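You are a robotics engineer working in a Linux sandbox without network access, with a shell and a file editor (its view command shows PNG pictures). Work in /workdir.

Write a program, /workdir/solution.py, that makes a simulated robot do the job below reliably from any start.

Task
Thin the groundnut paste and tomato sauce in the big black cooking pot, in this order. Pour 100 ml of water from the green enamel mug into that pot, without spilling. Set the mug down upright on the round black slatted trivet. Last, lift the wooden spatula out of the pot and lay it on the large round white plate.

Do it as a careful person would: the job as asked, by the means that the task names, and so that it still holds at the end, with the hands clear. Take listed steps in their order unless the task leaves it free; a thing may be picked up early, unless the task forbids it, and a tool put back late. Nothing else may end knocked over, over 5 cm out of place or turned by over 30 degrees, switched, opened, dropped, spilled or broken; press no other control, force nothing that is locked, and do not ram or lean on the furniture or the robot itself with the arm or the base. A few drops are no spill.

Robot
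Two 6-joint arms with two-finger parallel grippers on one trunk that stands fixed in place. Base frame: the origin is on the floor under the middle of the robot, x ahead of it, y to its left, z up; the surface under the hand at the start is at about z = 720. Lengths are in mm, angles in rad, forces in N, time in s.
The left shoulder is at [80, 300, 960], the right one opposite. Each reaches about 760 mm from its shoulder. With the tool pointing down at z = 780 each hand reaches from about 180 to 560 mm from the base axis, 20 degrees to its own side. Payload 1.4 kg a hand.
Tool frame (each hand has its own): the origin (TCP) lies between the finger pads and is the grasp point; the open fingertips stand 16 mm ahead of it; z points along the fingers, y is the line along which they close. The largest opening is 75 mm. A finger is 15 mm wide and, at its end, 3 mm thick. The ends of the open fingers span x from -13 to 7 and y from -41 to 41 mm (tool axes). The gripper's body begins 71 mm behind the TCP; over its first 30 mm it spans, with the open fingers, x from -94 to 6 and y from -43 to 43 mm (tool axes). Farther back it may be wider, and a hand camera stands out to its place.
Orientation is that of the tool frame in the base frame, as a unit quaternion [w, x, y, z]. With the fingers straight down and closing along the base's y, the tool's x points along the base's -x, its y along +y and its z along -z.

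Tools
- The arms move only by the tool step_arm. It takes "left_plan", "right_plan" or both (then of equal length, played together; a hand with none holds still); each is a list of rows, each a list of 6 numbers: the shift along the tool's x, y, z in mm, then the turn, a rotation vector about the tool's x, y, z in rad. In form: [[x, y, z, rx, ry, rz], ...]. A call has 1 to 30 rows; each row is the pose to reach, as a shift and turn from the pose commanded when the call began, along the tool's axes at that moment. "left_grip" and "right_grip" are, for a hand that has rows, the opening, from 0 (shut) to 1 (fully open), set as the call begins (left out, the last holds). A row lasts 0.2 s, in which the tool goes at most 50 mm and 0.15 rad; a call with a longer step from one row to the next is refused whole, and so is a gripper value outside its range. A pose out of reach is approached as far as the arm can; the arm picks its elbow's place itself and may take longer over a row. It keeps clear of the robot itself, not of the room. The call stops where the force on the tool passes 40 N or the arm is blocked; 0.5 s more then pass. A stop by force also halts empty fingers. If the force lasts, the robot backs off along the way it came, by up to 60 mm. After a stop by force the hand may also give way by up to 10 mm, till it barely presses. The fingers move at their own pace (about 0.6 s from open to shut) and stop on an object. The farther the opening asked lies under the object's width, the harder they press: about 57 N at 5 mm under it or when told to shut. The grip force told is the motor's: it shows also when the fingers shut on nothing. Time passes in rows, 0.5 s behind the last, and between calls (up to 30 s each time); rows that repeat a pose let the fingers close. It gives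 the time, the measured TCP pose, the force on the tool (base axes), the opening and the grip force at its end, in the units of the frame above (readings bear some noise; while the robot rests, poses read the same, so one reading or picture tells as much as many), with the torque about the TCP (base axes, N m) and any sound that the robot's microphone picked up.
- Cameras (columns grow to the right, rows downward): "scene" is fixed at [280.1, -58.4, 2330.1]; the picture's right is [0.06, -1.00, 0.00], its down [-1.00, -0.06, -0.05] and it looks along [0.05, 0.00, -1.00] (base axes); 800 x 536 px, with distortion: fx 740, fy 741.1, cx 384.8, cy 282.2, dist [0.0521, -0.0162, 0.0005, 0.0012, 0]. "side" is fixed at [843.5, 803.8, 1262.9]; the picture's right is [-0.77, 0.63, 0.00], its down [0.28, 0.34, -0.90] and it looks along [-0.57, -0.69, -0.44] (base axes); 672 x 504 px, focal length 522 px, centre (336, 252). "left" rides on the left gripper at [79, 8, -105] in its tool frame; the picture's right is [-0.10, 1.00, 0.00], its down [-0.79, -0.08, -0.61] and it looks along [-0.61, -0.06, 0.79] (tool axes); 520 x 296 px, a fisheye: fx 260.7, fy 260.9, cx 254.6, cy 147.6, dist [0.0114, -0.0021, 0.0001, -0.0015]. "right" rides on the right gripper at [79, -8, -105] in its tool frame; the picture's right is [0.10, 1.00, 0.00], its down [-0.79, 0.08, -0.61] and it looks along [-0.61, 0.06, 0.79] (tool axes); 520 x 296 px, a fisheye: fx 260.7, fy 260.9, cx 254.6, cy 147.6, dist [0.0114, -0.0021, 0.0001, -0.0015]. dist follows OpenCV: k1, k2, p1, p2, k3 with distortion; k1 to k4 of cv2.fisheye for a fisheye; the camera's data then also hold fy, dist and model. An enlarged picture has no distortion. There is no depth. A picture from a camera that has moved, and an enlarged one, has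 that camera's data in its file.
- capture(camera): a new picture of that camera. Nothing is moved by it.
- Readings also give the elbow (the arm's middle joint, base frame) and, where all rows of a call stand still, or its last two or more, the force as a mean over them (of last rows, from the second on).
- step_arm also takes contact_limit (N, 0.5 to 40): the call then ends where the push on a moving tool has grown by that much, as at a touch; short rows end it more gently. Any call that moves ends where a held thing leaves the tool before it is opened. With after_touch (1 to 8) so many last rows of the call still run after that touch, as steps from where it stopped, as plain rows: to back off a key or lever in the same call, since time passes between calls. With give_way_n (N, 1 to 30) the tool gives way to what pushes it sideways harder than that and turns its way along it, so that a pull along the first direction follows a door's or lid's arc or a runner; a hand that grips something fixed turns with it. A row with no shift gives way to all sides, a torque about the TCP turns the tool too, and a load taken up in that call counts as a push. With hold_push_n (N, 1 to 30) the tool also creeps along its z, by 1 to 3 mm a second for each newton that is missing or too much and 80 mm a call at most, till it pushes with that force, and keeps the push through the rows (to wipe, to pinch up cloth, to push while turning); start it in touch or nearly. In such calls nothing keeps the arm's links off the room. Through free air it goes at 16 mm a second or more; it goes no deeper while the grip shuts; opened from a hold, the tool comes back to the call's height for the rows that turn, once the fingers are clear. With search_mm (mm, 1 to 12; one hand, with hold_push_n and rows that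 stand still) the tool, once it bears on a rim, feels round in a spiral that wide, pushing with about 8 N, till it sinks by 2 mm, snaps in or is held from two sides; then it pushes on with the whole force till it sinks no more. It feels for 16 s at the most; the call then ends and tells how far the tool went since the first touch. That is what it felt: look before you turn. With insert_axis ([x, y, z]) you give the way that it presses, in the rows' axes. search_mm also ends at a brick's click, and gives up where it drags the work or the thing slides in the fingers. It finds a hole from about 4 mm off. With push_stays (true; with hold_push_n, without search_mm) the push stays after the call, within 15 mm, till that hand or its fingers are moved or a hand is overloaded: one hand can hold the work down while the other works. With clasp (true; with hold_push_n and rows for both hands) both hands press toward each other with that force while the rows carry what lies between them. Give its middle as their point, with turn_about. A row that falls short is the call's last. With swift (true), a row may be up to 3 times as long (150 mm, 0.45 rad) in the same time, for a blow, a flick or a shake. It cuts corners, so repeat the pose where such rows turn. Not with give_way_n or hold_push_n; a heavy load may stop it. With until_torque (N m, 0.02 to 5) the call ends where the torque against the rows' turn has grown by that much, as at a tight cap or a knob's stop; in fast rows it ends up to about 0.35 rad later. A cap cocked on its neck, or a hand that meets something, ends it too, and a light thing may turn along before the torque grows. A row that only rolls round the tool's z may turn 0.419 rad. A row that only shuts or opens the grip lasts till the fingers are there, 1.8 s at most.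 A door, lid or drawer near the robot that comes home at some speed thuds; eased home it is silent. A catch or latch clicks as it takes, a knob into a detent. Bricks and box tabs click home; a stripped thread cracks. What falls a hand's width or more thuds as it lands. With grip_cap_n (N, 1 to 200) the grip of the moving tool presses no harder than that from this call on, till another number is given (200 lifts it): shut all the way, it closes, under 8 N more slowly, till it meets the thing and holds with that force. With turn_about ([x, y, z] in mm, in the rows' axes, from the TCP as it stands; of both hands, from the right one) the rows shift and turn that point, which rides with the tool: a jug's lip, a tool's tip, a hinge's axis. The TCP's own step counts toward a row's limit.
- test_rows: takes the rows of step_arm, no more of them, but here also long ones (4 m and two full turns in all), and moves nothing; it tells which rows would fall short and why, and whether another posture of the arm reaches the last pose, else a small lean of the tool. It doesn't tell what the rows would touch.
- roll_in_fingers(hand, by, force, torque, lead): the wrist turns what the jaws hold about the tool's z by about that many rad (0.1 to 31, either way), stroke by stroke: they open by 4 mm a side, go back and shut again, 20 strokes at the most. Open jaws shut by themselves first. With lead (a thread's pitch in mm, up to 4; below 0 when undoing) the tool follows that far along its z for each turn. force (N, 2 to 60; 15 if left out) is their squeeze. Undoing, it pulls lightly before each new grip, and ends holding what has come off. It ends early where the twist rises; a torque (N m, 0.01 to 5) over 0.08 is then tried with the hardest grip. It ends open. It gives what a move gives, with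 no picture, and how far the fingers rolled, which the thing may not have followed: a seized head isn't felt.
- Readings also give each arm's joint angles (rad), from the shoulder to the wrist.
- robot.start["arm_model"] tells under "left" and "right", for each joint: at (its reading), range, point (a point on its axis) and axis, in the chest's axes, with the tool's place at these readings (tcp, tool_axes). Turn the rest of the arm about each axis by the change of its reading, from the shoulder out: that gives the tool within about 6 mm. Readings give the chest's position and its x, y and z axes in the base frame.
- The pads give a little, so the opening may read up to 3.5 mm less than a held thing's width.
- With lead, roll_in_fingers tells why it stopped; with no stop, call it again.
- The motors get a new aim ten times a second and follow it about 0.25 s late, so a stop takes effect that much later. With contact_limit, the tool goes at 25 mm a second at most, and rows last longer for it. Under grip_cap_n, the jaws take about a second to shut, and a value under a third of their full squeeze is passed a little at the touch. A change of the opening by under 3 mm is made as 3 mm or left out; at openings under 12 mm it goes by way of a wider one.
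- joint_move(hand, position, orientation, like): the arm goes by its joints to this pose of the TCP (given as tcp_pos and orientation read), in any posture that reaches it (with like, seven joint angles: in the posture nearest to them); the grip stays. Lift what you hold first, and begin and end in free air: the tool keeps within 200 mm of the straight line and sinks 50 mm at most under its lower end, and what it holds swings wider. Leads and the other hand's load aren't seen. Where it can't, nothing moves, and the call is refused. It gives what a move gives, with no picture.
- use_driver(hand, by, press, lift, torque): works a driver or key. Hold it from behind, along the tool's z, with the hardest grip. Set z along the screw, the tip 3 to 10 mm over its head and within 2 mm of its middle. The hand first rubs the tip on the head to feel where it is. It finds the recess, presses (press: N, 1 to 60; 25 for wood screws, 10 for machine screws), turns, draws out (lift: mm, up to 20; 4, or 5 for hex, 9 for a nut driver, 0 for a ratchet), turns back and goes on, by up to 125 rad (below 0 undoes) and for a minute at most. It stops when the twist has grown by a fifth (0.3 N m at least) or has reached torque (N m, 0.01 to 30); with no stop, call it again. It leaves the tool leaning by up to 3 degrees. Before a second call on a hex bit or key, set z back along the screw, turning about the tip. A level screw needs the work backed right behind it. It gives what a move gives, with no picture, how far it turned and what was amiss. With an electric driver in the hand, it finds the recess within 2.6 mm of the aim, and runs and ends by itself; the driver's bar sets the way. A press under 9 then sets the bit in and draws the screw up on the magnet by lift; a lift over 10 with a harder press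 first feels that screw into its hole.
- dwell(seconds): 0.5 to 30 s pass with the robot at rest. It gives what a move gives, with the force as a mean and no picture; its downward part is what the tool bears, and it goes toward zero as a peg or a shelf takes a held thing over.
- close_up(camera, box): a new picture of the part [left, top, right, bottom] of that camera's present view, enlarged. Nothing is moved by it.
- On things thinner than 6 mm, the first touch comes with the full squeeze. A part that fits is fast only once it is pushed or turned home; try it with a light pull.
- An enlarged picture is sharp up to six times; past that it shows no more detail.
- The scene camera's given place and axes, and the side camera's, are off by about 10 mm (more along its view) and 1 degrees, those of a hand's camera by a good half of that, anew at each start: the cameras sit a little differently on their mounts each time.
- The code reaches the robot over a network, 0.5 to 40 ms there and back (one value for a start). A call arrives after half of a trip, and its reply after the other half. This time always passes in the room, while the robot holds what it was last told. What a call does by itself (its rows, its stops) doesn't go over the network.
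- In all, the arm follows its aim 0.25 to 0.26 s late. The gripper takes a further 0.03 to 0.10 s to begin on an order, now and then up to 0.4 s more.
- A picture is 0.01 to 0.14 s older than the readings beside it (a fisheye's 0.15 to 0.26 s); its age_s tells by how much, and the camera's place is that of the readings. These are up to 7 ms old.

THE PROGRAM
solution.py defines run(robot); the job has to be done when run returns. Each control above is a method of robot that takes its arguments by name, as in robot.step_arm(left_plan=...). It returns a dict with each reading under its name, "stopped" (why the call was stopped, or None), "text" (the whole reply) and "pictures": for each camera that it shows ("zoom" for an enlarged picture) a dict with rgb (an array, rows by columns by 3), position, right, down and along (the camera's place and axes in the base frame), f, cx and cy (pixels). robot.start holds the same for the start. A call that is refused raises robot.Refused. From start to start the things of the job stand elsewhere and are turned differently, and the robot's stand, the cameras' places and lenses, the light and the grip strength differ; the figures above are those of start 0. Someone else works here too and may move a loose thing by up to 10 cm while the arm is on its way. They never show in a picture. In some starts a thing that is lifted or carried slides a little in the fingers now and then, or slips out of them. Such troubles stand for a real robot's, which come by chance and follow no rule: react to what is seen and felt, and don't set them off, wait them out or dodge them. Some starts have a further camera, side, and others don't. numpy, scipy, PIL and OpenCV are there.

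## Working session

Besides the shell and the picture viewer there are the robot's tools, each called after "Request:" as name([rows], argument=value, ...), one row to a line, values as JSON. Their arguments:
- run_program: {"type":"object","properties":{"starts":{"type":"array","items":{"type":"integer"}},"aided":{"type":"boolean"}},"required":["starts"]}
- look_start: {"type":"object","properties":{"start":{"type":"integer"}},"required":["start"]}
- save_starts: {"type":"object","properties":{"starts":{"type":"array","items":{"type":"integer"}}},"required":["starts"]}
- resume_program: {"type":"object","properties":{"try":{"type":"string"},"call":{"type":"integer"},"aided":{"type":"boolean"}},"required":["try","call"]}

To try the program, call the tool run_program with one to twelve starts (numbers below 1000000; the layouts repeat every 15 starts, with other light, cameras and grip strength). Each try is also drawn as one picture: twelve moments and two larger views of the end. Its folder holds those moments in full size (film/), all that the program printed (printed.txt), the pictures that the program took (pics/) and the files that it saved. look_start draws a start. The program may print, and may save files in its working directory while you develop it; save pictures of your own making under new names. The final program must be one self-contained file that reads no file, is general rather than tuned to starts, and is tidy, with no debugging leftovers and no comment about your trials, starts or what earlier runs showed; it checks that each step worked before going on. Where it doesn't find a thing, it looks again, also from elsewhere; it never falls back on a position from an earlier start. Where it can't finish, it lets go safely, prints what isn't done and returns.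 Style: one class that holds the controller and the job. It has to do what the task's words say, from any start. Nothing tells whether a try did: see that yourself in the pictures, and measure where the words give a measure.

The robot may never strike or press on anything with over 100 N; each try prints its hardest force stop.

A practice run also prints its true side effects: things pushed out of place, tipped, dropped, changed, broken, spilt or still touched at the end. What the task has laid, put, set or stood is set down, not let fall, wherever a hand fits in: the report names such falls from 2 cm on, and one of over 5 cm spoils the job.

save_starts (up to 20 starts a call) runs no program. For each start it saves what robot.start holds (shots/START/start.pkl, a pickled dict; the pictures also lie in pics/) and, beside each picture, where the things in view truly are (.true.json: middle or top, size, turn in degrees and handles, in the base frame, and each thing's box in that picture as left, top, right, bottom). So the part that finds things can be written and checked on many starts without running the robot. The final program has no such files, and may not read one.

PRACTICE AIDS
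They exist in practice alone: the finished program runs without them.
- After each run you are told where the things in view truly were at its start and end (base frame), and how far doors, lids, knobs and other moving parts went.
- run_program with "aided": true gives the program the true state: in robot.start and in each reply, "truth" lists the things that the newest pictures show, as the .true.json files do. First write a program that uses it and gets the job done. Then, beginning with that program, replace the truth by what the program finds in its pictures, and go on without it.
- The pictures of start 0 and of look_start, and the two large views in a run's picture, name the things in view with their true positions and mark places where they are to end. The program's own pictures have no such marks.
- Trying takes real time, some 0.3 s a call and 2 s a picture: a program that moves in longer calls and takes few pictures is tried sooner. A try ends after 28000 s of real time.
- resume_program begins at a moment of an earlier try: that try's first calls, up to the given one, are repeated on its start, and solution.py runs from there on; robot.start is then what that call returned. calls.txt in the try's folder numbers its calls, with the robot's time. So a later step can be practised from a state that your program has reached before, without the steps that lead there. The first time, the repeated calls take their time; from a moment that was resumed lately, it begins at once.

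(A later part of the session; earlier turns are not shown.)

View /workdir/runs/026_start308/film.png

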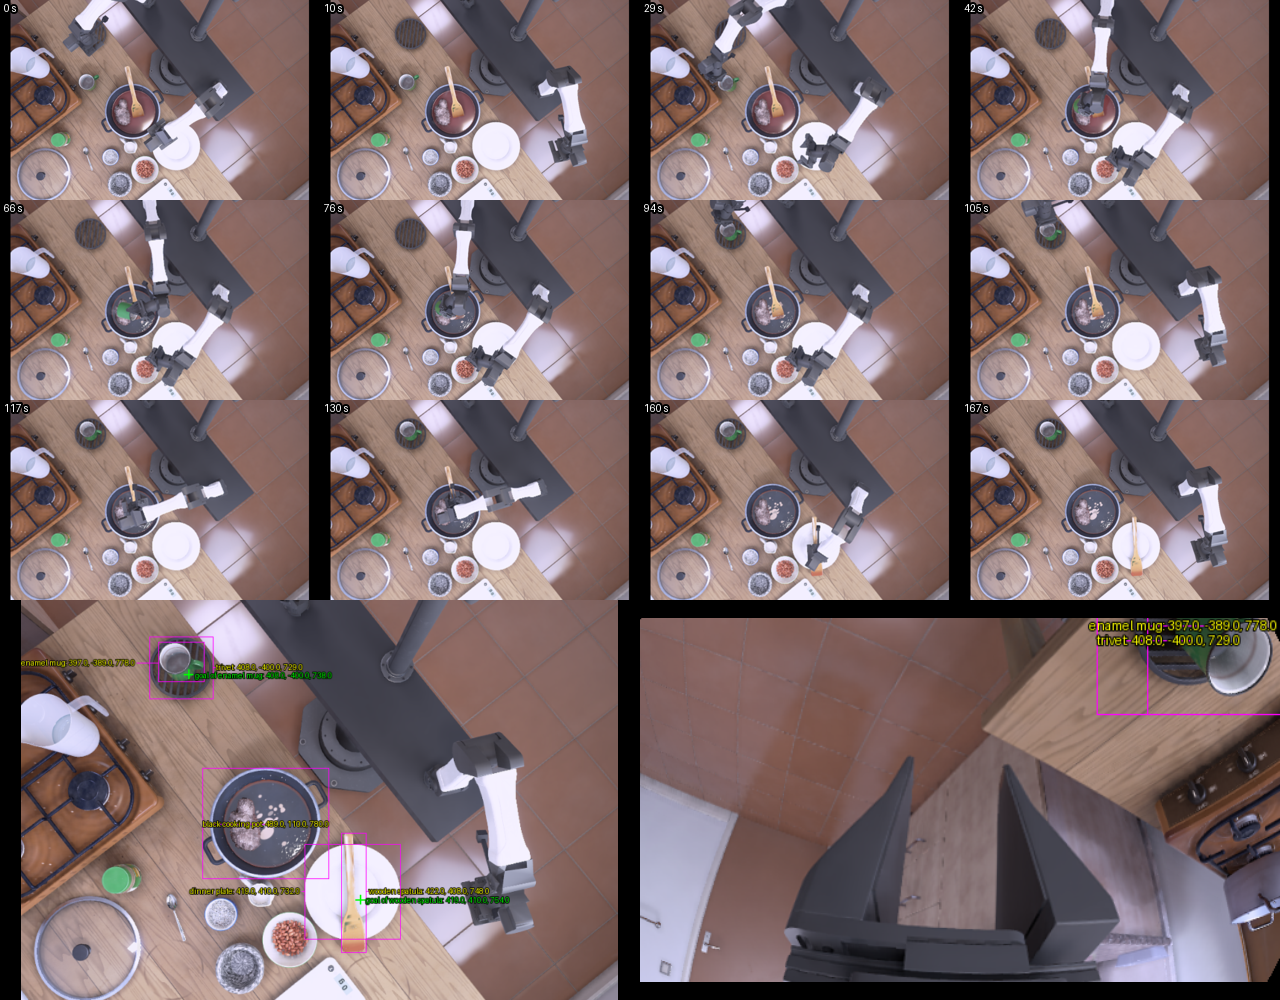

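```bash
cd /workdir && cat solution.py | sed -n 420,830p
```

```text
def offset_between(pose, goal):
    return np.r_[(goal - pose)[:3, 3], Rotation.from_matrix(goal[:3, :3] @ pose[:3, :3].T).as_rotvec()]


# ---------------------------------------------------------------- water

def volume_at(depth):
    """The water in the upright mug when it stands this far below the rim."""
    return np.pi * MUG_BORE ** 2 * (MUG_FLOOR - depth) / 1000


def volume_held(tilt):
    """The water that stays in the mug at this tilt."""
    across = np.linspace(-MUG_BORE, MUG_BORE, 200)
    tilt = np.radians(tilt)
    depth = np.clip(LIP_DEPTH - LIP_HEAD / np.cos(tilt) + (MUG_RIM - across) * np.tan(tilt), 0, MUG_FLOOR)
    return volume_at(np.average(depth, weights=np.sqrt(np.maximum(MUG_BORE ** 2 - across ** 2, 0))))


def tilt_holding(volume):
    volume = np.clip(volume, volume_held(MOST_TILT), volume_held(10))
    return brentq(lambda tilt: volume_held(tilt) - volume, 9, MOST_TILT + 1)


# ---------------------------------------------------------------- the job

HEIGHTS = {'pot': POT_HEIGHT, 'plate': PLATE_HEIGHT, 'trivet': TRIVET_HEIGHT, 'mug': MUG_HEIGHT}
# For each thing: the step of its search, the bands of its fit, and the share of its outline that must be found.
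SEEKING = {'pot': (3, (6, 3, 2), 0.5), 'plate': (3, (6, 3), 0.5), 'trivet': (2.5, (5, 3), 0.56),
           'mug': (1, (2, 1, 0.6), 0.7), 'spatula': (2, (4, 2, 1.5), 0.7), 'flat spatula': (3, (4, 2, 1.5), 0.7)}
SCALES = np.arange(0.88, 1.13, 0.015)


def around(point, radius):
    """The corners of a cube round a point."""
    return point + radius * np.array(list(itertools.product((-1, 1), repeat=3)))


def apart(one, other):
    return norm((one - other)[:2, 3])


def polar(hand, degrees, radius, z):
    """A level frame at this heading and distance from the hand's shoulder, with its x pointing outward."""
    return shift(*SHOULDER[hand][:2], z) @ turn(Z, degrees) @ shift(radius)


def distance(hand, pose):
    return apart(pose, shift(*SHOULDER[hand]))


def differ(one, other, mm, degrees):
    move = offset_between(one, other)
    return norm(move[:3]) > mm or norm(move[3:]) > np.radians(degrees)


def lies_flat(pose):
    return angle_between(pose[:3, 2], Z) < 15


def pinch(pitch):
    """The tool in the mug's frame (origin in the middle of the rim) as it pinches the wall on the right."""
    return shift(0, -40.5, -13) @ turn(X, 9) @ fingers_down(0, pitch)


def laden(pose):
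    """The command that holds the right hand at this pose under the mug's weight."""
    outward = spin(bearing('right', pose))
    return offset_by(pose, np.r_[8 * outward + 20 * Z, 0.06 * np.cross(outward, Z)])


def pouring(lip, spout, tilt):
    """The mug's pose when it is tipped over the frame lip, along that frame's x, by the side that heads to spout."""
    return lip @ shift(z=25 + 82 * np.cos(np.radians(tilt))) @ turn(Y, tilt) @ shift(-MUG_RIM) @ turn(Z, -spout)


class Cook:
    """Controls both arms and does the job.  A step that goes wrong raises RuntimeError and is tried again."""

    def __init__(self, robot):
        self.robot, self.readings = robot, robot.start
        self.command = {hand: self.tool(hand) for hand in SHOULDER}
        self.mount = {}  # each hand camera's true pose in its tool's frame
        self.lens_fix = {camera: np.eye(4) for camera in ('left', 'right', 'scene')}
        self.places = {}  # where each thing last stood or lay
        self.doubted = {}  # places at which a close look has missed a thing
        self.overview = None  # the scene camera's last view with the hands parked
        self.handle = 0.0  # the heading of the mug's handle; in the mug's frame while it is held
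        self.blocked = []  # headings from which the fingers did not get down to the mug's wall
        self.holding = dict.fromkeys(SHOULDER)
        self.hold = {}  # each tool's pose in the frame of what it holds
        self.water = None  # what the mug holds
        self.poured = self.spilt = 0.0  # what has gone into the pot, and what has gone elsewhere
        self.last_tilt = None  # the tilt at which the last pour ended
        self.dropped = set()

    # ------------------------------------------------------------ moving

    def tool(self, hand):
        pose = shift(*self.readings[hand + '_tcp_pos'])
        pose[:3, :3] = Rotation.from_quat(np.roll(self.readings[hand + '_orientation'], -1)).as_matrix()
        return pose

    def play(self, hand, poses, **options):
        """Command these poses in turn; falling a little short of them at the end of the arm's reach is let pass."""
        for first in range(0, len(poses), 30):
            part, sag = poses[first:first + 30], offset_between(self.tool(hand), self.command[hand])
            rows = [untwist(inv(self.command[hand]) @ pose).tolist() for pose in part]
            self.readings = self.robot.step_arm(**{hand + '_plan': rows}, **options)
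            self.command[hand] = part[-1]
            if self.readings['stopped']:
                self.command[hand] = self.tool(hand)
                raise RuntimeError(self.readings['stopped'])
            if 'out of reach' in self.readings['text']:
                self.command[hand] = offset_by(self.tool(hand), sag)
                if differ(self.command[hand], part[-1], 25, 8) or len(poses) > first + 30:
                    raise RuntimeError(f'the {hand} hand fell short of its aim')

    def move(self, hand, route, step=32):
        poses = list(trace(hand, [self.command[hand], *route], step, ease=True))
        self.play(hand, poses + poses[-1:])
        self.check_hold(hand)

    def carry(self, hand, route, step):
        """Move along a route, allowing for the weight of the mug if it is held."""
        self.move(hand, [laden(pose) if self.holding[hand] == 'mug' else pose for pose in route], step)

    def steer(self, hand, goal, step=12):
        """Move by what is missing to the goal, so that the arm's sag and lag are made up for."""
        self.move(hand, [offset_by(self.command[hand], offset_between(self.tool(hand), goal))], step)

    def wait(self, hand, seconds):
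        self.play(hand, [self.command[hand]] * int(np.ceil(seconds / 0.2)))

    def grip(self, hand, *openings):
        for opening in openings:
            self.play(hand, [self.command[hand]], **{hand + '_grip': opening / 75})

    def has_hold(self, hand):
        least, most = (1.2, 14) if self.holding[hand] == 'mug' else (14, 40)
        return least < self.readings[hand + '_opening'] < most

    def check_hold(self, hand):
        if self.holding[hand] and not self.has_hold(hand):
            raise RuntimeError(f'the {self.holding[hand]} is not in the fingers')

    def feel_down(self, hand, most):
        """Lower the hand in small steps till it stays behind its command; tell whether it did."""
        lags = []
        while 4 * len(lags) < most:
            self.play(hand, [shift(z=-2) @ self.command[hand], shift(z=-4) @ self.command[hand]])
            lags.append(self.tool(hand)[2, 3] - self.command[hand][2, 3])
            if len(lags) > 3 and lags[-1] - lags[-3] >= 5:
                return True
        return False

    def put_down(self, hand, most=76):
        if not self.feel_down(hand, most):
            raise RuntimeError(f'the {self.holding[hand]} does not come to rest')
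        self.places[self.holding[hand]] = self.tool(hand) @ inv(self.hold[hand])
        self.release(hand)

    def put_back(self, hand):
        """Return what is held to where it was taken from, or else put it down where it is."""
        if self.holding[hand] == 'mug':
            self.check_pinch()
        here, above = self.tool(hand), shift(z=30) @ self.places[self.holding[hand]] @ self.hold[hand]
        options = [(z, [here, *(shift(z=max(0, z - pose[2, 3])) @ pose for pose in (here, above)), above])
                   for z in range(880, 1041, 20)]
        if differ(here, above, 45, 20):
            with contextlib.suppress(RuntimeError):
                self.carry(hand, self.choose(hand, options, enough=15)[0][1:], 16)
        self.put_down(hand, 260)

    def release(self, hand):
        """Open the fingers, a little at first, and draw the hand back and up."""
        self.holding[hand] = None
        openings = (16, 38) if hand == 'right' else (32, 54)
        self.grip(hand, *(opening for opening in openings if opening > self.readings[hand + '_opening'] + 3))
        drawn = self.tool(hand) @ shift(z=-35)
        self.move(hand, [drawn, shift(z=np.clip(910 - drawn[2, 3], 0, 90)) @ drawn], 14)

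    # ------------------------------------------------------------ planning

    def room(self, hand, poses, ignore=None):
        """The least room (mm) that the hand and its load have at these poses, within reach and off what is known."""
        balls = HAND_BALLS
        if self.holding[hand] == 'mug':
            balls = np.r_[balls, placed(inv(self.hold[hand]) @ turn(Z, self.handle), MUG_BALLS)]
        elif self.holding[hand]:
            balls, ignore = np.r_[balls, placed(inv(self.hold[hand]), SPATULA_BALLS)], 'spatula'
        balls = placed(poses, balls)
        centres = balls[..., :3]
        gaps = [norm(centres - np.clip(centres, *BEAM), axis=-1)]
        if 'pot' in self.places:
            off = centres - self.places['pot'][:3, 3]
            gaps.append(np.hypot(norm(off[..., :2], axis=-1) - POT_BORE - 4, np.maximum(off[..., 2], 0)) - 5)
        if 'spatula' in self.places and ignore != 'spatula':
            spatula = placed(self.places['spatula'], SPATULA_BALLS)
            gaps.append((norm(centres[..., None, :] - spatula[:, :3], axis=-1) - spatula[:, 3]).min(-1))
        if self.holding[hand] == 'mug':
            poses = np.array([laden(pose) for pose in poses])
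        return min((np.min(gaps, 0) - balls[..., 3]).min(), reach_margin(hand, poses).min())

    def choose(self, hand, options, ignore=None, enough=28):
        """Of the options (cost, route, ...), the cheapest one, with want of room counted as a cost."""
        least = min(0, self.room(hand, self.command[hand][None], ignore) - 5)
        best, chosen = np.inf, None
        for option in sorted(options, key=lambda option: option[0]):
            if option[0] >= best:
                break
            route = option[1]
            room = self.room(hand, np.array(route), ignore)
            if len(route) > 1 and option[0] + 3 * (enough - room) < best:
                room = min(room, self.room(hand, trace(hand, route, 30), ignore))
            cost = option[0] + 3 * max(0, enough - room)
            if room > least and cost < best:
                best, chosen = cost, option
        if chosen is None:
            raise RuntimeError(f'the {hand} hand finds no clear way')
        return chosen[1:]

    def drawn_in(self, hand, degrees, z):
        """The hand's pose near its shoulder at this heading, with what it holds kept level."""
        return polar(hand, degrees, 285, z) @ (self.hold[hand] if self.holding[hand] else fingers_down(0, 20))

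    def travel(self, hand, goal):
        """Take the hand to a goal: straight if it is near, else drawn in toward the shoulder."""
        here = self.command[hand]
        start, end = bearing(hand, here), bearing(hand, goal)
        options = [(0, [here, goal])] if abs(end - start) < 25 else []
        for z in (985, 1020):
            inward = [self.drawn_in(hand, start, z), self.drawn_in(hand, end, z)]
            options += [(z - 980, [here, *inward, goal]), (z - 970, [here, shift(z=50) @ here, *inward, goal])]
        self.carry(hand, self.choose(hand, options)[0][1:], 18 if self.holding[hand] else 32)

    def park(self, hand, aside=65):
        """Swing the hand out to its own side, clear of the table and of the scene camera's view."""
        goal = self.drawn_in(hand, aside * np.sign(SHOULDER[hand][1]), 985)
        if differ(self.tool(hand), goal, 30, 10):
            self.travel(hand, goal)
            if not self.holding[hand] and differ(self.tool(hand), goal, 8, 2.5):
                self.command[hand] = self.tool(hand)  # a stop on the way has left the command reckoned wrongly

    # ------------------------------------------------------------ looking

    def look(self, camera):
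        picture = self.robot.capture(camera=camera)['pictures'][camera]
        return dict(make_view(picture, camera_pose(picture) @ self.lens_fix[camera]), camera=camera)

    def enlarge(self, view, points):
        """A new, enlarged picture of the part of a view that holds these points."""
        pixels, size = project(view, points), view['rgb'].shape[1::-1]
        low, high = np.clip(pixels.min(0), 0, size), np.clip(pixels.max(0), 0, size)
        if (high - low).min() < 16:
            return view
        box = [int(edge) for edge in (*low, *high)]
        picture = self.robot.close_up(camera=view['camera'], box=box)['pictures']['zoom']
        return dict(make_view(picture, view['pose']), camera=view['camera'])

    def calibrate(self, hand):
        """Find how the hand's camera truly sits, from where it shows the open fingers."""
        for aside in (65, 40, 15):
            self.park(hand, aside)
            view = self.look(hand)
            (_, tips), = search(view, 'fingers', [self.tool(hand)], 16, 0.5, np.arange(0.8, 1.25, 0.025), level=False)
            share, tips = fit(view, 'fingers', tips, (2, 1, 0.6), (6, 6, 6, 0.5, 0.5, 0.5))
            if share > 0.6:
                self.mount[hand] = inv(tips) @ view['pose']
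                self.lens_fix[hand] = inv(view['pose']) @ self.tool(hand) @ self.mount[hand]
                return
        raise RuntimeError(f'the {hand} camera does not show its fingers')

    def find(self, view, thing, guess, reach, level=True, poses=None, rigid=False, hidden=0.0):
        """The pose of a thing within reach of a guess, or None.

        If rigid, its height and tilt are taken as known; hidden is the share of its outline that a hand may hide.
        """
        step, bands, least = SEEKING[thing]
        if rigid or view['camera'] == 'scene':
            matches, spread = search(view, thing, poses or [guess], reach, step, level=level), (20, 20, 3, 0.5, 0.5, 6)
        else:
            near = search(view, thing, [guess], reach, 1.5 * step, SCALES[::2], level)[0][1] if reach > 60 else guess
            matches = search(view, thing, poses or leaning(near, 4), 20 if reach > 60 else reach, step, SCALES, level)
            spread = (20, 20, 20, 2, 2, 4) if 'spatula' in thing else (20, 20, 20, 5, 5, 0.1)
        fits = sorted((fit(view, thing, pose, bands, spread) for _, pose in matches), key=lambda fitted: -fitted[0])
        for share, pose in fits:
            in_reach = apart(pose, guess) < reach + 12 and abs((pose - guess)[2, 3]) < min(reach + 12, 50)
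            if in_reach and share > least - hidden:
                return pose
        return None

    def survey(self, *things):
        """Park both hands and find these things with the scene camera, or else with the hands' cameras."""
        for camera, aside in (('scene', 65), ('scene', 85), ('right', 20), ('left', 20), ('right', -20), ('left', -20)):
            for hand in sorted(SHOULDER, key=lambda hand: hand == camera):
                self.park(hand, aside if camera in ('scene', hand) else 65)
            view = self.look(camera)
            if camera == 'scene':
                self.overview = view
            things = [thing for thing in things if not self.spot(view, thing)]
            if not things:
                return
        raise RuntimeError('cannot find the ' + ' or the '.join(things))

    def spot(self, view, thing):
        """Find a thing anywhere before the robot, and note its place."""
        if thing == 'mug':
            pose = self.spot_mug(view)
        elif thing == 'spatula':
            pose = self.spot_spatula(view)
        else:
            side = {'pot': 0, 'plate': 250, 'trivet': -250}[thing]
            guess = shift(380, side, TABLE_Z + HEIGHTS[thing])
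            if thing == 'pot' and 'pot' not in self.places and view['camera'] == 'scene':
                self.range_scene(view, guess)
            pose = self.find(view, thing, guess, 420)
            if pose is None and thing in self.places:
                pose = self.find(view, thing, shift(*self.places[thing][:2, 3], guess[2, 3]), 50)
        if pose is not None:
            self.places[thing] = pose
        return pose is not None

    def range_scene(self, view, guess):
        """Correct the scene camera's place along its view, by how large the pot shows."""
        (_, pot), = search(view, 'pot', [guess], 420, 3, np.arange(0.95, 1.051, 0.01))
        share, pot = fit(view, 'pot', pot, (5, 3), (20, 20, 30, 0.1, 0.1, 0.1))
        if share > 0.5:
            fix = shift(z=(guess[2, 3] - pot[2, 3]) / view['pose'][2, 2])
            self.lens_fix['scene'], view['pose'] = self.lens_fix['scene'] @ fix, view['pose'] @ fix

    def spot_mug(self, view):
        """The mug is a rim of its size by a patch of green, with a green handle."""
        grid = np.stack(np.meshgrid(np.arange(220, 780, 3), np.arange(-680, 250, 3), [TABLE_Z + 60]), -1)[:, :, 0]
        green = np.nan_to_num(greenness(sample(view['rgb'], project(view, grid)))) > 0.05
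        _, _, sizes, middles = cv2.connectedComponentsWithStats(green.astype(np.uint8))
        guesses = [shift(*grid[int(row), int(column), :2], TABLE_Z + MUG_HEIGHT)
                   for (column, row), size in zip(middles[1:], sizes[1:, cv2.CC_STAT_AREA]) if size > 5]
        for _, guess in search(view, 'mug', guesses, 80, 1.5)[:3]:
            close = self.enlarge(view, around(guess[:3, 3], 90))
            pose = self.find(close, 'mug', guess, 20)
            if pose is not None:
                share, self.handle = handle_heading(close, pose)
                if share > 0.3:
                    return pose
        return None

    def spot_spatula(self, view):
        """The spatula leans in the pot on its blade or on its handle, or lies flat on the plate or the table."""
        turns = [turn(Z, yaw) for yaw in range(0, 360, 4)]
        for slope, height in ((34, 96), (-29, 82)) if 'pot' in self.places else ():
            pot = shift(*self.places['pot'][:2, 3], TABLE_Z + height)
            _, guess = search(view, 'spatula', [pot @ way @ turn(Y, slope) for way in turns], 130, 3, level=False)[0]
            sight = (guess - view['pose'])[:3, 3]
            guess = shift(*sight * (pot - guess)[2, 3] / sight[2]) @ guess
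            pose = self.find(view, 'spatula', guess, 10, False, [guess @ turn(Z, yaw) for yaw in (-2, 0, 2)])
            if pose is not None and (pose - pot)[:2, 3] @ pose[:2, 0] * slope < 0:  # it rises toward the rim
                return pose
        guess = shift(420, 250, TABLE_Z + 20)
        return self.find(view, 'flat spatula', guess, 380, poses=[guess @ way for way in turns], rigid=True)

    def check_unmoved(self, hand, thing):
        """Make sure that the plate or the trivet is still under what the hand is about to put down.

        The load hides much of it, so a doubt counts only till a second full look has found it in the same place.
        """
        place, doubted = self.places[thing], self.doubted.get(thing)
        if doubted is not None and apart(place, doubted) < 20:
            return
        if self.find(self.look(hand), thing, place, 22, rigid=True) is None:
            self.doubted[thing] = place
            raise RuntimeError(f'the {thing} is no longer where it was')

    def shift_places(self, seen, before, *things):
        """Shift these things' places as a better look has shifted that of one among them."""
        for thing in things:
            self.places[thing] = shift(*(seen - before)[:2, 3]) @ self.places[thing]

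    # ------------------------------------------------------------ taking the mug

    def inspect_mug(self):
        """Look into the standing mug with the right hand's camera; note its place and give its water."""
        for attempt in range(3):
            mug, options = shift(*self.places['mug'][:3, 3]), []
            for pitch, slant, swing in itertools.product((15, 22, 30), (38, 44), (0, -15, 15, -30)):
                eye = mug @ turn(Z, bearing('right', mug) + swing) @ turn(Y, -slant) @ shift(z=255)
                goal = fingers_down(heading(eye[:, 0]), pitch)
                goal[:3, 3] = eye[:3, 3] - goal[:3, :3] @ self.mount['right'][:3, 3]
                if pitch + 16 < slant:
                    options.append((pitch + slant + abs(swing + 15 * attempt), [goal]))
            self.travel('right', self.choose('right', options)[0][0])
            view = self.look('right')
            seen = self.find(view, 'mug', mug, 70)
            if seen is None or apart(seen, mug) > 55:
                raise RuntimeError('the mug is no longer where it was')
            close = self.enlarge(view, apply(seen, 56 * spin(np.arange(0, 360, 30))))
            share, self.places['mug'] = best_fit(close, 'mug', leaning(seen, 2), (2, 1, 0.6), (10, 10, 10, 3, 3, 0.1))
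            clearness, depth = water_depth(close, self.places['mug'])
            if share > 0.6 and clearness > 0.045 - 0.01 * attempt:
                return volume_at(depth)
        raise RuntimeError('cannot see the water in the mug')

    def plan_pinch(self, rough):
        """The way to the mug's wall that keeps the fingers off its handle and what stands round it."""
        mug, here, options = self.places['mug'], self.command['right'], []
        yaws = bearing('right', mug) + np.arange(-68, 69, 4)
        sides = zip(yaws, clutter_round(self.overview, rough, (55, 80), yaws - 80))
        for (yaw, clutter), pitch, back, rise in itertools.product(sides, (35, 25, 45), (32, 0), (0, 50)):
            lead = wrap(self.handle - yaw + 90)  # how far round the wall the handle lies ahead of the fingers
            if -pitch < lead < 38:
```

```bash
cd /workdir && cat solution.py | sed -n 830,1233p
```

```text
            if -pitch < lead < 38:
                continue
            frame, above = shift(*mug[:3, 3]) @ turn(Z, yaw), shift(-back, 0, 47) @ pinch(pitch)
            route = [here, shift(z=rise) @ here, frame @ shift(-0.8 * back, 0, 38 + rise) @ above, frame @ above]
            cost = abs(yaw - yaws.mean()) + 2 * abs(pitch - 35) + (32 - back) / 8 + rise / 10 + 250 * clutter
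            cost += 6 * max(0, 50 - lead) * (lead > 0) + 1.5 * max(0, 45 - abs(wrap(lead - 198)))
            cost += sum(4 * max(0, 30 - abs(yaw - tried)) for tried in self.blocked)
            options.append((cost, route + [frame @ pinch(pitch)], yaw, above, pinch(pitch)))
        return self.choose('right', options, enough=32)

    def see_mug_near(self, guess, reach):
        """The mug as the right hand's camera shows it from close by, or None."""
        poses = [guess @ turn(Y, pitch) @ turn(X, roll) for pitch in range(-12, 13, 4) for roll in (-5, 0, 5)]
        return self.find(self.look('right'), 'mug', guess, reach, level=False, poses=poses, hidden=0.25)

    def take_mug(self):
        """Find the mug, measure its water and pinch its wall."""
        self.survey('pot', 'spatula', 'trivet', 'mug')
        rough = self.places['mug']
        water = self.inspect_mug()
        if self.water is not None and self.water - water > LEEWAY_ML:
            self.spilt += self.water - water
        self.water = water
        self.shift_places(self.places['mug'], rough, 'pot', 'spatula', 'trivet')
        route, yaw, above, hold = self.plan_pinch(rough)
        self.grip('right', 42)
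        self.move('right', route[1:-1], 20)
        mug = facing(self.places['mug'], yaw)
        for _ in range(4):
            seen = self.see_mug_near(mug, 25)
            if seen is None:
                raise RuntimeError('the mug is no longer where it was')
            mug = facing(seen, yaw)
            if not differ(self.tool('right'), mug @ above, 8, 6):
                break
            self.steer('right', mug @ above, 8)
        for _ in range(2):
            if differ(self.tool('right'), mug @ hold, 4, 6):
                self.steer('right', mug @ hold, 8)
        if differ(self.tool('right'), mug @ hold, 6, 8):
            self.blocked.append(yaw)
            raise RuntimeError('the fingers do not get down to the wall of the mug')
        self.grip('right', 18, 0)
        if not DEEP_PINCH < self.readings['right_opening'] < 14:
            self.blocked.append(yaw)
            raise RuntimeError('the fingers missed the wall of the mug')
        self.holding['right'], self.hold['right'] = 'mug', hold
        self.places['mug'], self.handle = mug, wrap(self.handle - yaw)

    def held_mug(self):
        return self.tool('right') @ inv(self.hold['right'])

    def lift_mug(self):
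        if self.held_mug()[2, 3] < self.places['mug'][2, 3] + 20:
            self.carry('right', [shift(z=25) @ self.command['right']], 8)

    def check_pinch(self):
        """See how the mug sits in the fingers now, after whatever sliding and swinging about the pinch."""
        mug, pivot = self.held_mug(), shift(0, -MUG_RIM)
        slides = itertools.product((-8, 0, 8), range(-4, 29, 4), range(-30, 11, 5), range(-20, 21, 5))
        poses = [mug @ shift(along, 0, -down) @ pivot @ turn(X, roll) @ turn(Y, pitch) @ inv(pivot)
                 for along, down, roll, pitch in slides]
        share, seen = fit_held_mug(self.look('right'), poses)
        if share > 0.5:
            self.hold['right'] = inv(seen) @ self.tool('right')

    def hangs_at_tips(self):
        return self.readings['right_opening'] < DEEP_PINCH or self.hold['right'][2, 3] > 3

    def check_firm(self):
        self.check_pinch()
        if self.hangs_at_tips():
            raise RuntimeError('the mug has slid down to the fingertips')

    # ------------------------------------------------------------ pouring

    def plan_pour(self, tilts):
        """Where to hold the lip and which side to pour from, so that the stream and the drips stay in the pot."""
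        pot, options = shift(*self.places['pot'][:3, 3]), []
        spatula = placed(self.places['spatula'], SPATULA_BALLS)
        for swing, ahead, aside in itertools.product((85, 100, 115, 130), (0, 15, 30), range(-60, 61, 20)):
            lip = pot @ turn(Z, bearing('right', pot) + swing) @ shift(ahead, aside)
            wet = apply(lip, np.outer((-80, 0, 25, 50), X))
            inside = POT_BORE - norm(wet - pot[:3, 3], axis=1).max()
            off_spatula = norm(wet[1:, None, :2] - spatula[:, :2], axis=-1) - spatula[:, 3]
            splash = np.maximum(25 - off_spatula, 0) * np.clip((spatula[:, 2] - TABLE_Z - 30) / 60, 0.2, 1)
            cost = 2 * max(0, 55 - inside) + splash.max() + 0.05 * abs(swing - 100)
            for spout in (80, 92, 105, 120, 135):
                near_handle = max(0, 45 - abs(wrap(self.handle - spout)))
                route = [pouring(lip, spout, tilt) @ self.hold['right'] for tilt in tilts]
                route[0] = shift(z=12) @ route[0]
                options.append((cost + 0.1 * abs(spout - 105) + 1.5 * near_handle, route, lip, spout))
        return self.choose('right', options, enough=22)[1:]

    def watch_pot(self, tilts):
        """Set the left hand's camera beside the pot and plan the pour; give the plan and the pot as it sees it."""
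        for _ in range(5):
            lip, spout = self.plan_pour(tilts)
            options = []
            for aside, far in itertools.product((45, 35, 55), (360, 320)):
                eye = lip @ shift(-25) @ turn(Z, -aside) @ shift(far, 0, 165)
                goal = fingers_down(heading(lip[:, 0]) - aside - 135, 60) @ turn(Z, 30)
                goal[:3, 3] = eye[:3, 3] - goal[:3, :3] @ self.mount['left'][:3, 3]
                options.append((abs(aside - 45) + (360 - far) / 5, [goal]))
            (goal,), = self.choose('left', options)
            if differ(self.command['left'], goal, 50, 12):
                self.travel('left', goal)
                self.grip('left', 0)
            before = shift(*self.places['pot'][:3, 3])
            pot = self.find(self.look('left'), 'pot', before, 130)
            if pot is None:
                self.park('left')
                view = self.look('scene')
                self.spot(view, 'pot')
                self.spot(view, 'spatula')
                continue
            self.shift_places(pot, before, 'pot', 'spatula')
            if apart(pot, before) < 6:
                return lip, spout, pot
        raise RuntimeError('cannot get a steady view of the pot')

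    def see_tipped_mug(self, pot, guess, reach):
        """The pot and the held mug, the latter with the left camera's error taken out by the pot's level rim."""
        for attempt in range(2):
            view = self.look('left')
            share, pot = fit(view, 'pot', pot, (5, 3, 2), (10, 10, 10, 2, 2, 0.1))
            if share < 0.5:
                raise RuntimeError('the pot is no longer where it was')
            to_true = shift(*self.places['pot'][:3, 3]) @ inv(facing(pot, 0))
            near = inv(to_true) @ guess
            close = self.enlarge(view, around(near[:3, 3], 38 + reach))
            poses = leaning(near, 4) + leaning(near, 9)[1:]
            seen = self.find(close, 'mug', near, reach, level=False, poses=poses, hidden=0.25)
            if seen is not None:
                return pot, to_true @ seen
            reach += 20
        raise RuntimeError('cannot see the mug over the pot')

    def carry_to(self, entry):
        """Carry the mug high enough to pass over the pot's rim and the spatula."""
        mug, hold = self.held_mug(), self.hold['right']
        options = [(0, [mug @ hold, entry @ hold])] if apart(mug, entry) < 60 else []
        for z, inward, swing in itertools.product((960, 990, 1020), (0, 40, 80), (0, -8, 8)):
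            raised = polar('right', bearing('right', mug) + swing, distance('right', mug) - inward, z)
            cost = 1 + (z - 960) / 6 + inward / 8 + abs(swing)
            options.append((cost, [mug @ hold, raised @ hold, entry @ hold]))
        self.carry('right', self.choose('right', options)[0][1:], 18)

    def note_pour(self, water):
        self.poured, self.water = self.poured + self.water - water, water

    def wants_water(self):
        return self.poured < POUR_ML - LEEWAY_ML and self.water > volume_held(MOST_TILT) + LEEWAY_ML

    def pour(self):
        """Tip the mug over the pot till it holds what is to stay in it."""
        surplus = np.clip(self.water - volume_held(self.last_tilt), 0, 15) if self.last_tilt else 0
        first = min(30, tilt_holding(self.water) - 15)
        last = tilt_holding(self.water - surplus - (POUR_ML - self.poured))
        lip, spout, pot = self.watch_pot(np.linspace(first, last + 3, 4))
        self.lift_mug()
        self.check_firm()
        self.carry_to(shift(z=12) @ pouring(lip, spout, first))
        self.check_firm()

        def tip(start, end, nudge, step):
            turned = pouring(lip, spout, end) @ inv(pouring(lip, spout, start))
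            self.move('right', [shift(*nudge) @ turned @ self.command['right']], step)

        error, reach, tilt, settled = np.eye(4), 45, first, False
        try:
            for _ in range(25):
                guess = self.held_mug()
                pot, mug = self.see_tipped_mug(pot, guess @ error, reach)
                error, reach, tilt = inv(guess) @ mug, 14, angle_between(mug[:3, 2], Z)
                lowest = facing(mug, heading(mug[:, 2])) @ shift(MUG_RIM)
                nudge = (pouring(lip, 0, tilt) @ shift(MUG_RIM) - lowest)[:3, 3]
                self.note_pour(min(self.water, volume_held(tilt) + surplus))
                if settled:
                    self.last_tilt = tilt
                    return
                if tilt > last - 0.4:
                    self.wait('right', 4)
                    settled = True
                elif norm(nudge) > 14 and tilt < first + 8:
                    tip(tilt, tilt, nudge, 10)
                else:
                    by = np.clip(0.75 * (last - tilt), 0.7, 14)
                    tip(tilt, tilt + by, nudge * (0.7 if by > 6 else 0), 4)
            raise RuntimeError('the mug does not tip far enough')
        finally:
            for start, end in ((tilt, (tilt + first) / 2), ((tilt + first) / 2, first)):
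                tip(start, end, 8 * Z, 14)
                self.wait('right', 1.5)

    # ------------------------------------------------------------ setting the mug down

    def sight_trivet(self):
        """Carry the mug to where its hand's camera shows the trivet, and find the trivet there."""
        self.spot(self.look('scene'), 'trivet')
        self.lift_mug()
        trivet, hold, start, options = self.places['trivet'], self.hold['right'], self.tool('right'), []
        way, far = bearing('right', trivet), max(distance('right', trivet) - 125, 270)
        for swing, z in itertools.product((17, 10), (900, 935)):
            lookout = polar('right', way + swing, far, z) @ turn(Z, 20 - swing) @ hold
            lookout = offset_by(lookout, np.r_[0, 0, 0, np.radians(24) * spin(way + 110)])
            cost = 17 - swing + (z - 900) / 5
            if bearing('right', start) - way < 25:
                options.append((cost, [start, lookout]))
                continue
            for part, radius, high in itertools.product((0.3, 0.55), (500, 440, 380), (965, 995, 1025)):
                between = polar('right', bearing('right', start) * (1 - part) + (way + swing) * part, radius, high)
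                above = polar('right', way + swing, far, high)
                options.append((cost + (high - 965) / 6, [start, between @ hold, above @ hold, lookout]))
        self.carry('right', self.choose('right', options)[0][1:], 22)
        trivet = self.find(self.look('right'), 'trivet', shift(*trivet[:3, 3]), 120)
        if trivet is None:
            self.survey('trivet')
            raise RuntimeError('the trivet is no longer where it was')
        self.places['trivet'] = trivet

    def set_mug_down(self):
        """Stand the mug on the middle of the trivet, as upright in the fingers as when it was taken."""
        self.sight_trivet()
        self.check_pinch()
        trivet, hold, options = self.places['trivet'], self.hold['right'], []
        way = bearing('right', trivet)
        upright = about_shoulder('right', way - bearing('right', self.places['mug'])) @ self.places['mug']
        upright[:3, 3] = *trivet[:2, 3], max(trivet[2, 3], TABLE_Z + TRIVET_HEIGHT) + MUG_HEIGHT
        for swing, short, back, rise in itertools.product((0, -15, 15, -30), (8, 0), (25, 0), (0, 50)):
            spot = facing(upright, way) @ shift(-short) @ turn(Z, swing)
            steps = shift(-back, 0, 28 + rise), shift(-back, 0, 28), shift(z=22), shift()
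            cost = abs(swing) + 8 - short + (25 - back) / 5 + rise / 25
            options.append((cost, [self.tool('right')] + [spot @ step @ hold for step in steps]))
        (_, *near, above, _), = self.choose('right', options, enough=15)
        self.carry('right', near, 18)
        self.steer('right', above)
        self.check_unmoved('right', 'trivet')
        self.put_down('right')

    def pour_and_stand(self):
        """Pour and set the mug down; then check the pour by the water that is left, and the mug's place."""
        if self.holding['right'] and self.hangs_at_tips() and self.wants_water():
            self.put_back('right')
        if not self.holding['right']:
            self.take_mug()
        if self.wants_water():
            self.pour()
        self.set_mug_down()
        with contextlib.suppress(RuntimeError):  # if the water does not show, the measure by the tilt stands
            self.note_pour(self.inspect_mug())
        if self.wants_water():
            raise RuntimeError('too little water is poured')
        lean = angle_between(self.places['mug'][:3, 2], Z)
        self.survey('trivet', 'mug')
        if lean > 12 or apart(self.places['mug'], self.places['trivet']) > 30:
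            raise RuntimeError('the mug does not stand upright in the middle of the trivet')

    # ------------------------------------------------------------ the spatula

    def see_spatula(self, guess, reach):
        """The spatula as the left hand's camera shows it, or None."""
        slopes = range(-12, 13, 4) if reach > 40 else (-3, 0, 3)
        poses = [guess @ turn(Z, yaw) @ turn(Y, slope) for yaw in range(-6, 7, 2) for slope in slopes]
        thing = 'flat spatula' if lies_flat(guess) else 'spatula'
        return self.find(self.look('left'), thing, guess, reach, level=False, poses=poses)

    def plan_hold(self, spatula):
        """The tool in the spatula's frame as it grips the handle near the middle."""
        options = []
        for pitch, roll, along, way in itertools.product(range(-24, 25, 8), range(-24, 25, 4), (-5, 8, 20), (0, 180)):
            hold = shift(along, 0, 3) @ turn(X, roll) @ fingers_down(way, pitch)
            cost = abs(pitch - 8) / 2 + 2 * abs(roll) + (along + 5) / 8 + way / 4
            options.append((cost, [spatula @ hold @ shift(z=-52), spatula @ hold], hold))
        return self.choose('left', options, ignore='spatula', enough=24)[1]

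    def take_spatula(self):
        """Grip the spatula's handle and lift it.  If it lies flat, the fingertips feel for what it lies on."""
        spatula = self.places['spatula']
        hold, flat = self.plan_hold(spatula), lies_flat(spatula)
        options = [(abs(roll), [spatula @ turn(X, roll) @ hold @ shift(z=-130)]) for roll in range(-30, 31, 5)]
        self.grip('left', 75)
        self.travel('left', self.choose('left', options)[0][0])
        for back, reach in ((52, 55), (30 if flat else 2, 20)):
            spatula = self.see_spatula(spatula, reach)
            if spatula is None:
                raise RuntimeError('the spatula is no longer where it was')
            hold = self.plan_hold(spatula)
            self.grip('left', 75 if back > 50 else 56)
            self.steer('left', spatula @ hold @ shift(z=-back))
        for _ in range(3):
            seen, back = self.see_spatula(spatula, 12), shift(z=-30 if flat else 0)
            if seen is None or (abs(untwist(inv(self.tool('left')) @ seen @ hold @ back)[:3]) < (10, 3, 3.5)).all():
                break
            spatula = seen
            self.steer('left', spatula @ hold @ back, 8)
        if flat and self.feel_down('left', 32):
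            self.move('left', [shift(z=5) @ self.command['left']])
        self.grip('left', 33, 0)
        if not 14 < self.readings['left_opening'] < 40:
            raise RuntimeError('the fingers missed the spatula')
        self.holding['left'], self.hold['left'] = 'spatula', inv(spatula) @ self.tool('left')
        self.places['spatula'] = spatula
        self.move('left', [shift(z=45) @ self.command['left']], 10)

    def sight_plate(self):
        """Carry the spatula to above the plate and find the plate there; give the heading to lay it at."""
        hold, plate, options = self.hold['left'], shift(*self.places['plate'][:3, 3]), []
        spatula = self.tool('left') @ inv(hold)
        yaw, slope = heading(spatula[:, 0]), -np.degrees(np.arcsin(spatula[2, 0]))
        ways = yaw + np.arange(-120, 121, 10)
        clutter = clutter_round(self.overview, plate, (148, 188), [ways, ways + 180]).sum(0)
        for (way, risk), z, steep, inward in itertools.product(zip(ways, clutter), (885, 910), (0, 0.35), (0, 40, 80)):
            high = z + 4.5 * steep * abs(slope)
            out = polar('left', bearing('left', spatula), distance('left', spatula) - inward, high)
            out = shift(*out[:3, 3]) @ turn(Z, yaw + 0.3 * wrap(way - yaw)) @ turn(Y, steep * slope)
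            laid = plate @ turn(Z, way)
            route = [pose @ hold for pose in (spatula, out, shift(z=z - plate[2, 3]) @ laid, shift(z=60) @ laid)]
            cost = 100 * risk + abs(wrap(way - yaw)) / 5 + (z - 885) / 5 + inward / 20 + 5 * steep
            options.append((cost, route, way))
        route, way = self.choose('left', options, enough=22)
        self.move('left', route[1:3], 20)
        plate = self.find(self.look('left'), 'plate', plate, 120)
        if plate is None:
            self.survey('plate')
            raise RuntimeError('the plate is no longer where it was')
        self.places['plate'] = plate
        return way

    def lay_spatula(self):
        """Take the spatula, lay it across the plate, and check that it lies there."""
        if not self.holding['left']:
            self.survey('pot', 'plate', 'spatula')
            self.take_spatula()
        way = self.sight_plate()
        self.steer('left', facing(self.places['plate'], way) @ shift(z=33) @ self.hold['left'], 16)
        self.check_unmoved('left', 'plate')
        self.put_down('left')
        self.survey('plate', 'spatula')
        spatula = self.places['spatula']
        if apart(spatula, self.places['plate']) > 45 or not lies_flat(spatula):
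            raise RuntimeError('the spatula does not lie across the middle of the plate')

    # ------------------------------------------------------------ the whole job

    def get_ready(self):
        for hand in SHOULDER:
            if hand not in self.mount:
                self.grip(hand, 75)
                self.calibrate(hand)

    def back_off(self):
        """After trouble, draw each hand that holds nothing out from among the things."""
        for hand in SHOULDER:
            self.wait(hand, 0.6)
            if self.holding[hand] and not self.has_hold(hand):
                self.dropped.add(self.holding[hand])
                self.holding[hand] = None
            if not self.holding[hand] and self.tool(hand)[2, 3] < 890:
                with contextlib.suppress(RuntimeError):
                    self.release(hand)

    def let_go(self):
        """Put back what is held, and park the hands."""
        self.back_off()
        for hand in SHOULDER:
            if self.holding[hand]:
                self.put_back(hand)
            self.park(hand)

    def persist(self, step, tries=8):
        """Try a step till it works or meets the same trouble a third time; tell whether it worked."""
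        troubles = []
        for _ in range(tries):
            try:
                if troubles:
                    self.back_off()
                step()
                return True
            except Exception as trouble:  # whatever it is, the hands must not be left as they are
                print(f'Trouble: {trouble}.')
                troubles.append(str(trouble))
            if troubles.count(troubles[-1]) == 3:
                break
        return False

    def run(self):
        """Do the steps in their order and tell what came of them."""
        stood = self.persist(self.get_ready) and self.persist(self.pour_and_stand)
        laid = stood and self.persist(self.lay_spatula)
        if not laid:
            self.persist(self.let_go, 2)
        checks = {'pour 100 ml of water into the pot': abs(self.poured - POUR_ML) <= LEEWAY_ML,
                  f'spill nothing (about {self.spilt:.0f} ml were lost)': not self.spilt,
                  'set the mug on the trivet': stood, 'lay the spatula on the plate': laid}
        undone = [part for part, holds in checks.items() if not holds]
        for thing in sorted(self.dropped):
            print(f'The {thing} slipped out of the fingers on the way.')
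        print(f'About {self.poured:.0f} ml of water went into the pot.')
        print('Not done: ' + '; '.join(undone) + '.' if undone else 'The job is done.')


def run(robot):
    Cook(robot).run()
```

Request:
run_program(starts=[312,313,314])

```text
start 312: the program ran to its end; ended at 164 s after 113 calls; force stops 0; side effects: none; picture: runs/027_start312/film.png
truly, at the start (base frame, mm): enamel mug middle [396.0, -180.0, 760.0], turned -176.0 degrees; black cooking pot middle [480.0, 121.0, 780.0], turned 180.0 degrees; trivet top [515.0, -385.0, 738.0], turned 100.0 degrees; wooden spatula middle [420.0, 48.0, 816.0], turned 64.0 degrees; dinner plate middle [379.0, 429.0, 732.0], turned -90.0 degrees; trivet middle [515.0, -385.0, 729.0], turned 100.0 degrees; milk jug middle [615.0, 246.0, 770.0], turned -80.0 degrees; back left ring knob middle [617.0, -265.0, 767.0], turned to 0.0 degrees (shut 0.0, open 160.0); back right ring knob middle [617.0, -400.0, 767.0], turned to 0.0 degrees (shut 0.0, open 160.0); plastic jug middle [670.0, -323.0, 937.0], turned -4.0 degrees; groundnut bowl middle [625.0, 411.0, 754.0], turned 180.0 degrees; front left ring knob middle [617.0, -155.0, 767.0], turned to 0.0 degrees (shut 0.0, open 160.0); groundnut paste middle [533.0, 81.0, 743.0]; front right ring knob middle [617.0, -510.0, 767.0], turned to 0.0 degrees (shut 0.0, open 160.0); kitchen scale tare button middle [589.0, 551.0, 739.0], slid to -0.0 (shut 0.0, open 2.0); salt dish middle [735.0, 241.0, 743.0], turned 180.0 degrees
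truly, at the end (base frame, mm): enamel mug middle [480.0, -383.0, 778.0], turned 156.0 degrees; black cooking pot middle [480.0, 121.0, 780.0], turned 180.0 degrees; trivet top [515.0, -385.0, 738.0], turned 100.0 degrees; wooden spatula middle [379.0, 427.0, 748.0], turned 67.0 degrees; dinner plate middle [379.0, 429.0, 732.0], turned -90.0 degrees
truly, parts that move: back left ring knob turns from 0 (shut) to 160 (open) degrees: 0 at the start, 0 to 0 on the way, 0 at the end; back right ring knob turns from 0 (shut) to 160 (open) degrees: 0 at the start, 0 to 0 on the way, 0 at the end; front left ring knob turns from 0 (shut) to 160 (open) degrees: 0 at the start, 0 to 0 on the way, 0 at the end; front right ring knob turns from 0 (shut) to 160 (open) degrees: 0 at the start, 0 to 0 on the way, 0 at the end; kitchen scale tare button slides from 0 (shut) to 2 (open) mm: -0 at the start, -0 to -0 on the way, -0 at the end
About 101 ml of water went into the pot.
The job is done.

start 313: the program ran to its end; ended at 206 s after 131 calls; force stops 0; side effects: none; picture: runs/027_start313/film.png
truly, at the start (base frame, mm): enamel mug middle [533.0, -251.0, 760.0], turned 9.0 degrees; black cooking pot middle [480.0, 35.0, 780.0], turned 180.0 degrees; trivet top [461.0, -438.0, 738.0], turned -61.0 degrees; wooden spatula middle [420.0, -38.0, 816.0], turned 64.0 degrees; dinner plate middle [410.0, 335.0, 732.0], turned 180.0 degrees; trivet middle [461.0, -438.0, 729.0], turned -61.0 degrees; front left ring knob middle [617.0, -255.0, 767.0], turned to 0.0 degrees (shut 0.0, open 160.0); back left ring knob middle [617.0, -365.0, 767.0], turned to 0.0 degrees (shut 0.0, open 160.0); groundnut bowl middle [625.0, 325.0, 754.0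], turned 180.0 degrees; milk jug middle [615.0, 160.0, 770.0], turned -80.0 degrees; kitchen scale tare button middle [589.0, 465.0, 739.0], slid to -0.0 (shut 0.0, open 2.0); plastic jug middle [670.0, -423.0, 937.0], turned -4.0 degrees; back right ring knob middle [617.0, -500.0, 767.0], turned to 0.0 degrees (shut 0.0, open 160.0); groundnut paste middle [533.0, -5.0, 743.0]; large burner cap middle [758.0, -299.0, 830.0], turned -180.0 degrees; kitchen scale middle [675.0, 520.0, 729.0], turned -90.0 degrees
truly, at the end (base frame, mm): enamel mug middle [458.0, -457.0, 778.0], turned -54.0 degrees; black cooking pot middle [480.0, 35.0, 780.0], turned 180.0 degrees; trivet top [461.0, -438.0, 738.0], turned -61.0 degrees; wooden spatula middle [417.0, 337.0, 748.0], turned 43.0 degrees; dinner plate middle [410.0, 335.0, 732.0], turned -180.0 degrees; trivet middle [461.0, -438.0, 729.0], turned -61.0 degrees
truly, parts that move: front left ring knob turns from 0 (shut) to 160 (open) degrees: 0 at the start, 0 to 0 on the way, 0 at the end; back left ring knob turns from 0 (shut) to 160 (open) degrees: 0 at the start, 0 to 0 on the way, 0 at the end; kitchen scale tare button slides from 0 (shut) to 2 (open) mm: -0 at the start, -0 to -0 on the way, -0 at the end; back right ring knob turns from 0 (shut) to 160 (open) degrees: 0 at the start, 0 to 0 on the way, 0 at the end; front right ring knob turns from 0 (shut) to 160 (open) degrees: 0 at the start, 0 to 0 on the way, 0 at the end
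Trouble: stopped in row 5 (right hand): the held thing left the tool; the commanded pose is now the measured one.
The mug slipped out of the fingers on the way.
About 103 ml of water went into the pot.
The job is done.

start 314: the program ran to its end; ended at 162 s after 111 calls; force stops 0; side effects: none; picture: runs/027_start314/film.png
truly, at the start (base frame, mm): enamel mug middle [542.0, -158.0, 760.0], turned -173.0 degrees; black cooking pot middle [480.0, 118.0, 780.0], turned 180.0 degrees; trivet top [441.0, -353.0, 738.0], turned -58.0 degrees; wooden spatula middle [420.0, 45.0, 816.0], turned 64.0 degrees; dinner plate middle [376.0, 463.0, 732.0], turned 3.0 degrees; trivet middle [441.0, -353.0, 729.0], turned -58.0 degrees; back left ring knob middle [617.0, -265.0, 767.0], turned to 0.0 degrees (shut 0.0, open 160.0); milk jug middle [615.0, 243.0, 770.0], turned -80.0 degrees; back right ring knob middle [617.0, -400.0, 767.0], turned to 0.0 degrees (shut 0.0, open 160.0); plastic jug middle [670.0, -323.0, 937.0], turned -4.0 degrees; groundnut bowl middle [625.0, 408.0, 754.0], turned 180.0 degrees; front left ring knob middle [617.0, -155.0, 767.0], turned to 0.0 degrees (shut 0.0, open 160.0); groundnut paste middle [533.0, 78.0, 743.0]; front right ring knob middle [617.0, -510.0, 767.0], turned to 0.0 degrees (shut 0.0, open 160.0); kitchen scale tare button middle [589.0, 548.0, 739.0], slid to -0.0 (shut 0.0, open 2.0); salt dish middle [735.0, 238.0, 743.0], turned 180.0 degrees
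truly, at the end (base frame, mm): enamel mug middle [424.0, -346.0, 778.0], turned 172.0 degrees; black cooking pot middle [480.0, 118.0, 780.0], turned 180.0 degrees; trivet top [441.0, -353.0, 738.0], turned -58.0 degrees; wooden spatula middle [377.0, 464.0, 748.0], turned 66.0 degrees; dinner plate middle [376.0, 463.0, 732.0], turned 3.0 degrees; trivet middle [441.0, -353.0, 729.0], turned -58.0 degrees
truly, parts that move: back left ring knob turns from 0 (shut) to 160 (open) degrees: 0 at the start, 0 to 0 on the way, 0 at the end; back right ring knob turns from 0 (shut) to 160 (open) degrees: 0 at the start, 0 to 0 on the way, 0 at the end; front left ring knob turns from 0 (shut) to 160 (open) degrees: 0 at the start, 0 to 0 on the way, 0 at the end; front right ring knob turns from 0 (shut) to 160 (open) degrees: 0 at the start, 0 to 0 on the way, 0 at the end; kitchen scale tare button slides from 0 (shut) to 2 (open) mm: -0 at the start, -0 to -0 on the way, -0 at the end
About 99 ml of water went into the pot.
The job is done.
```

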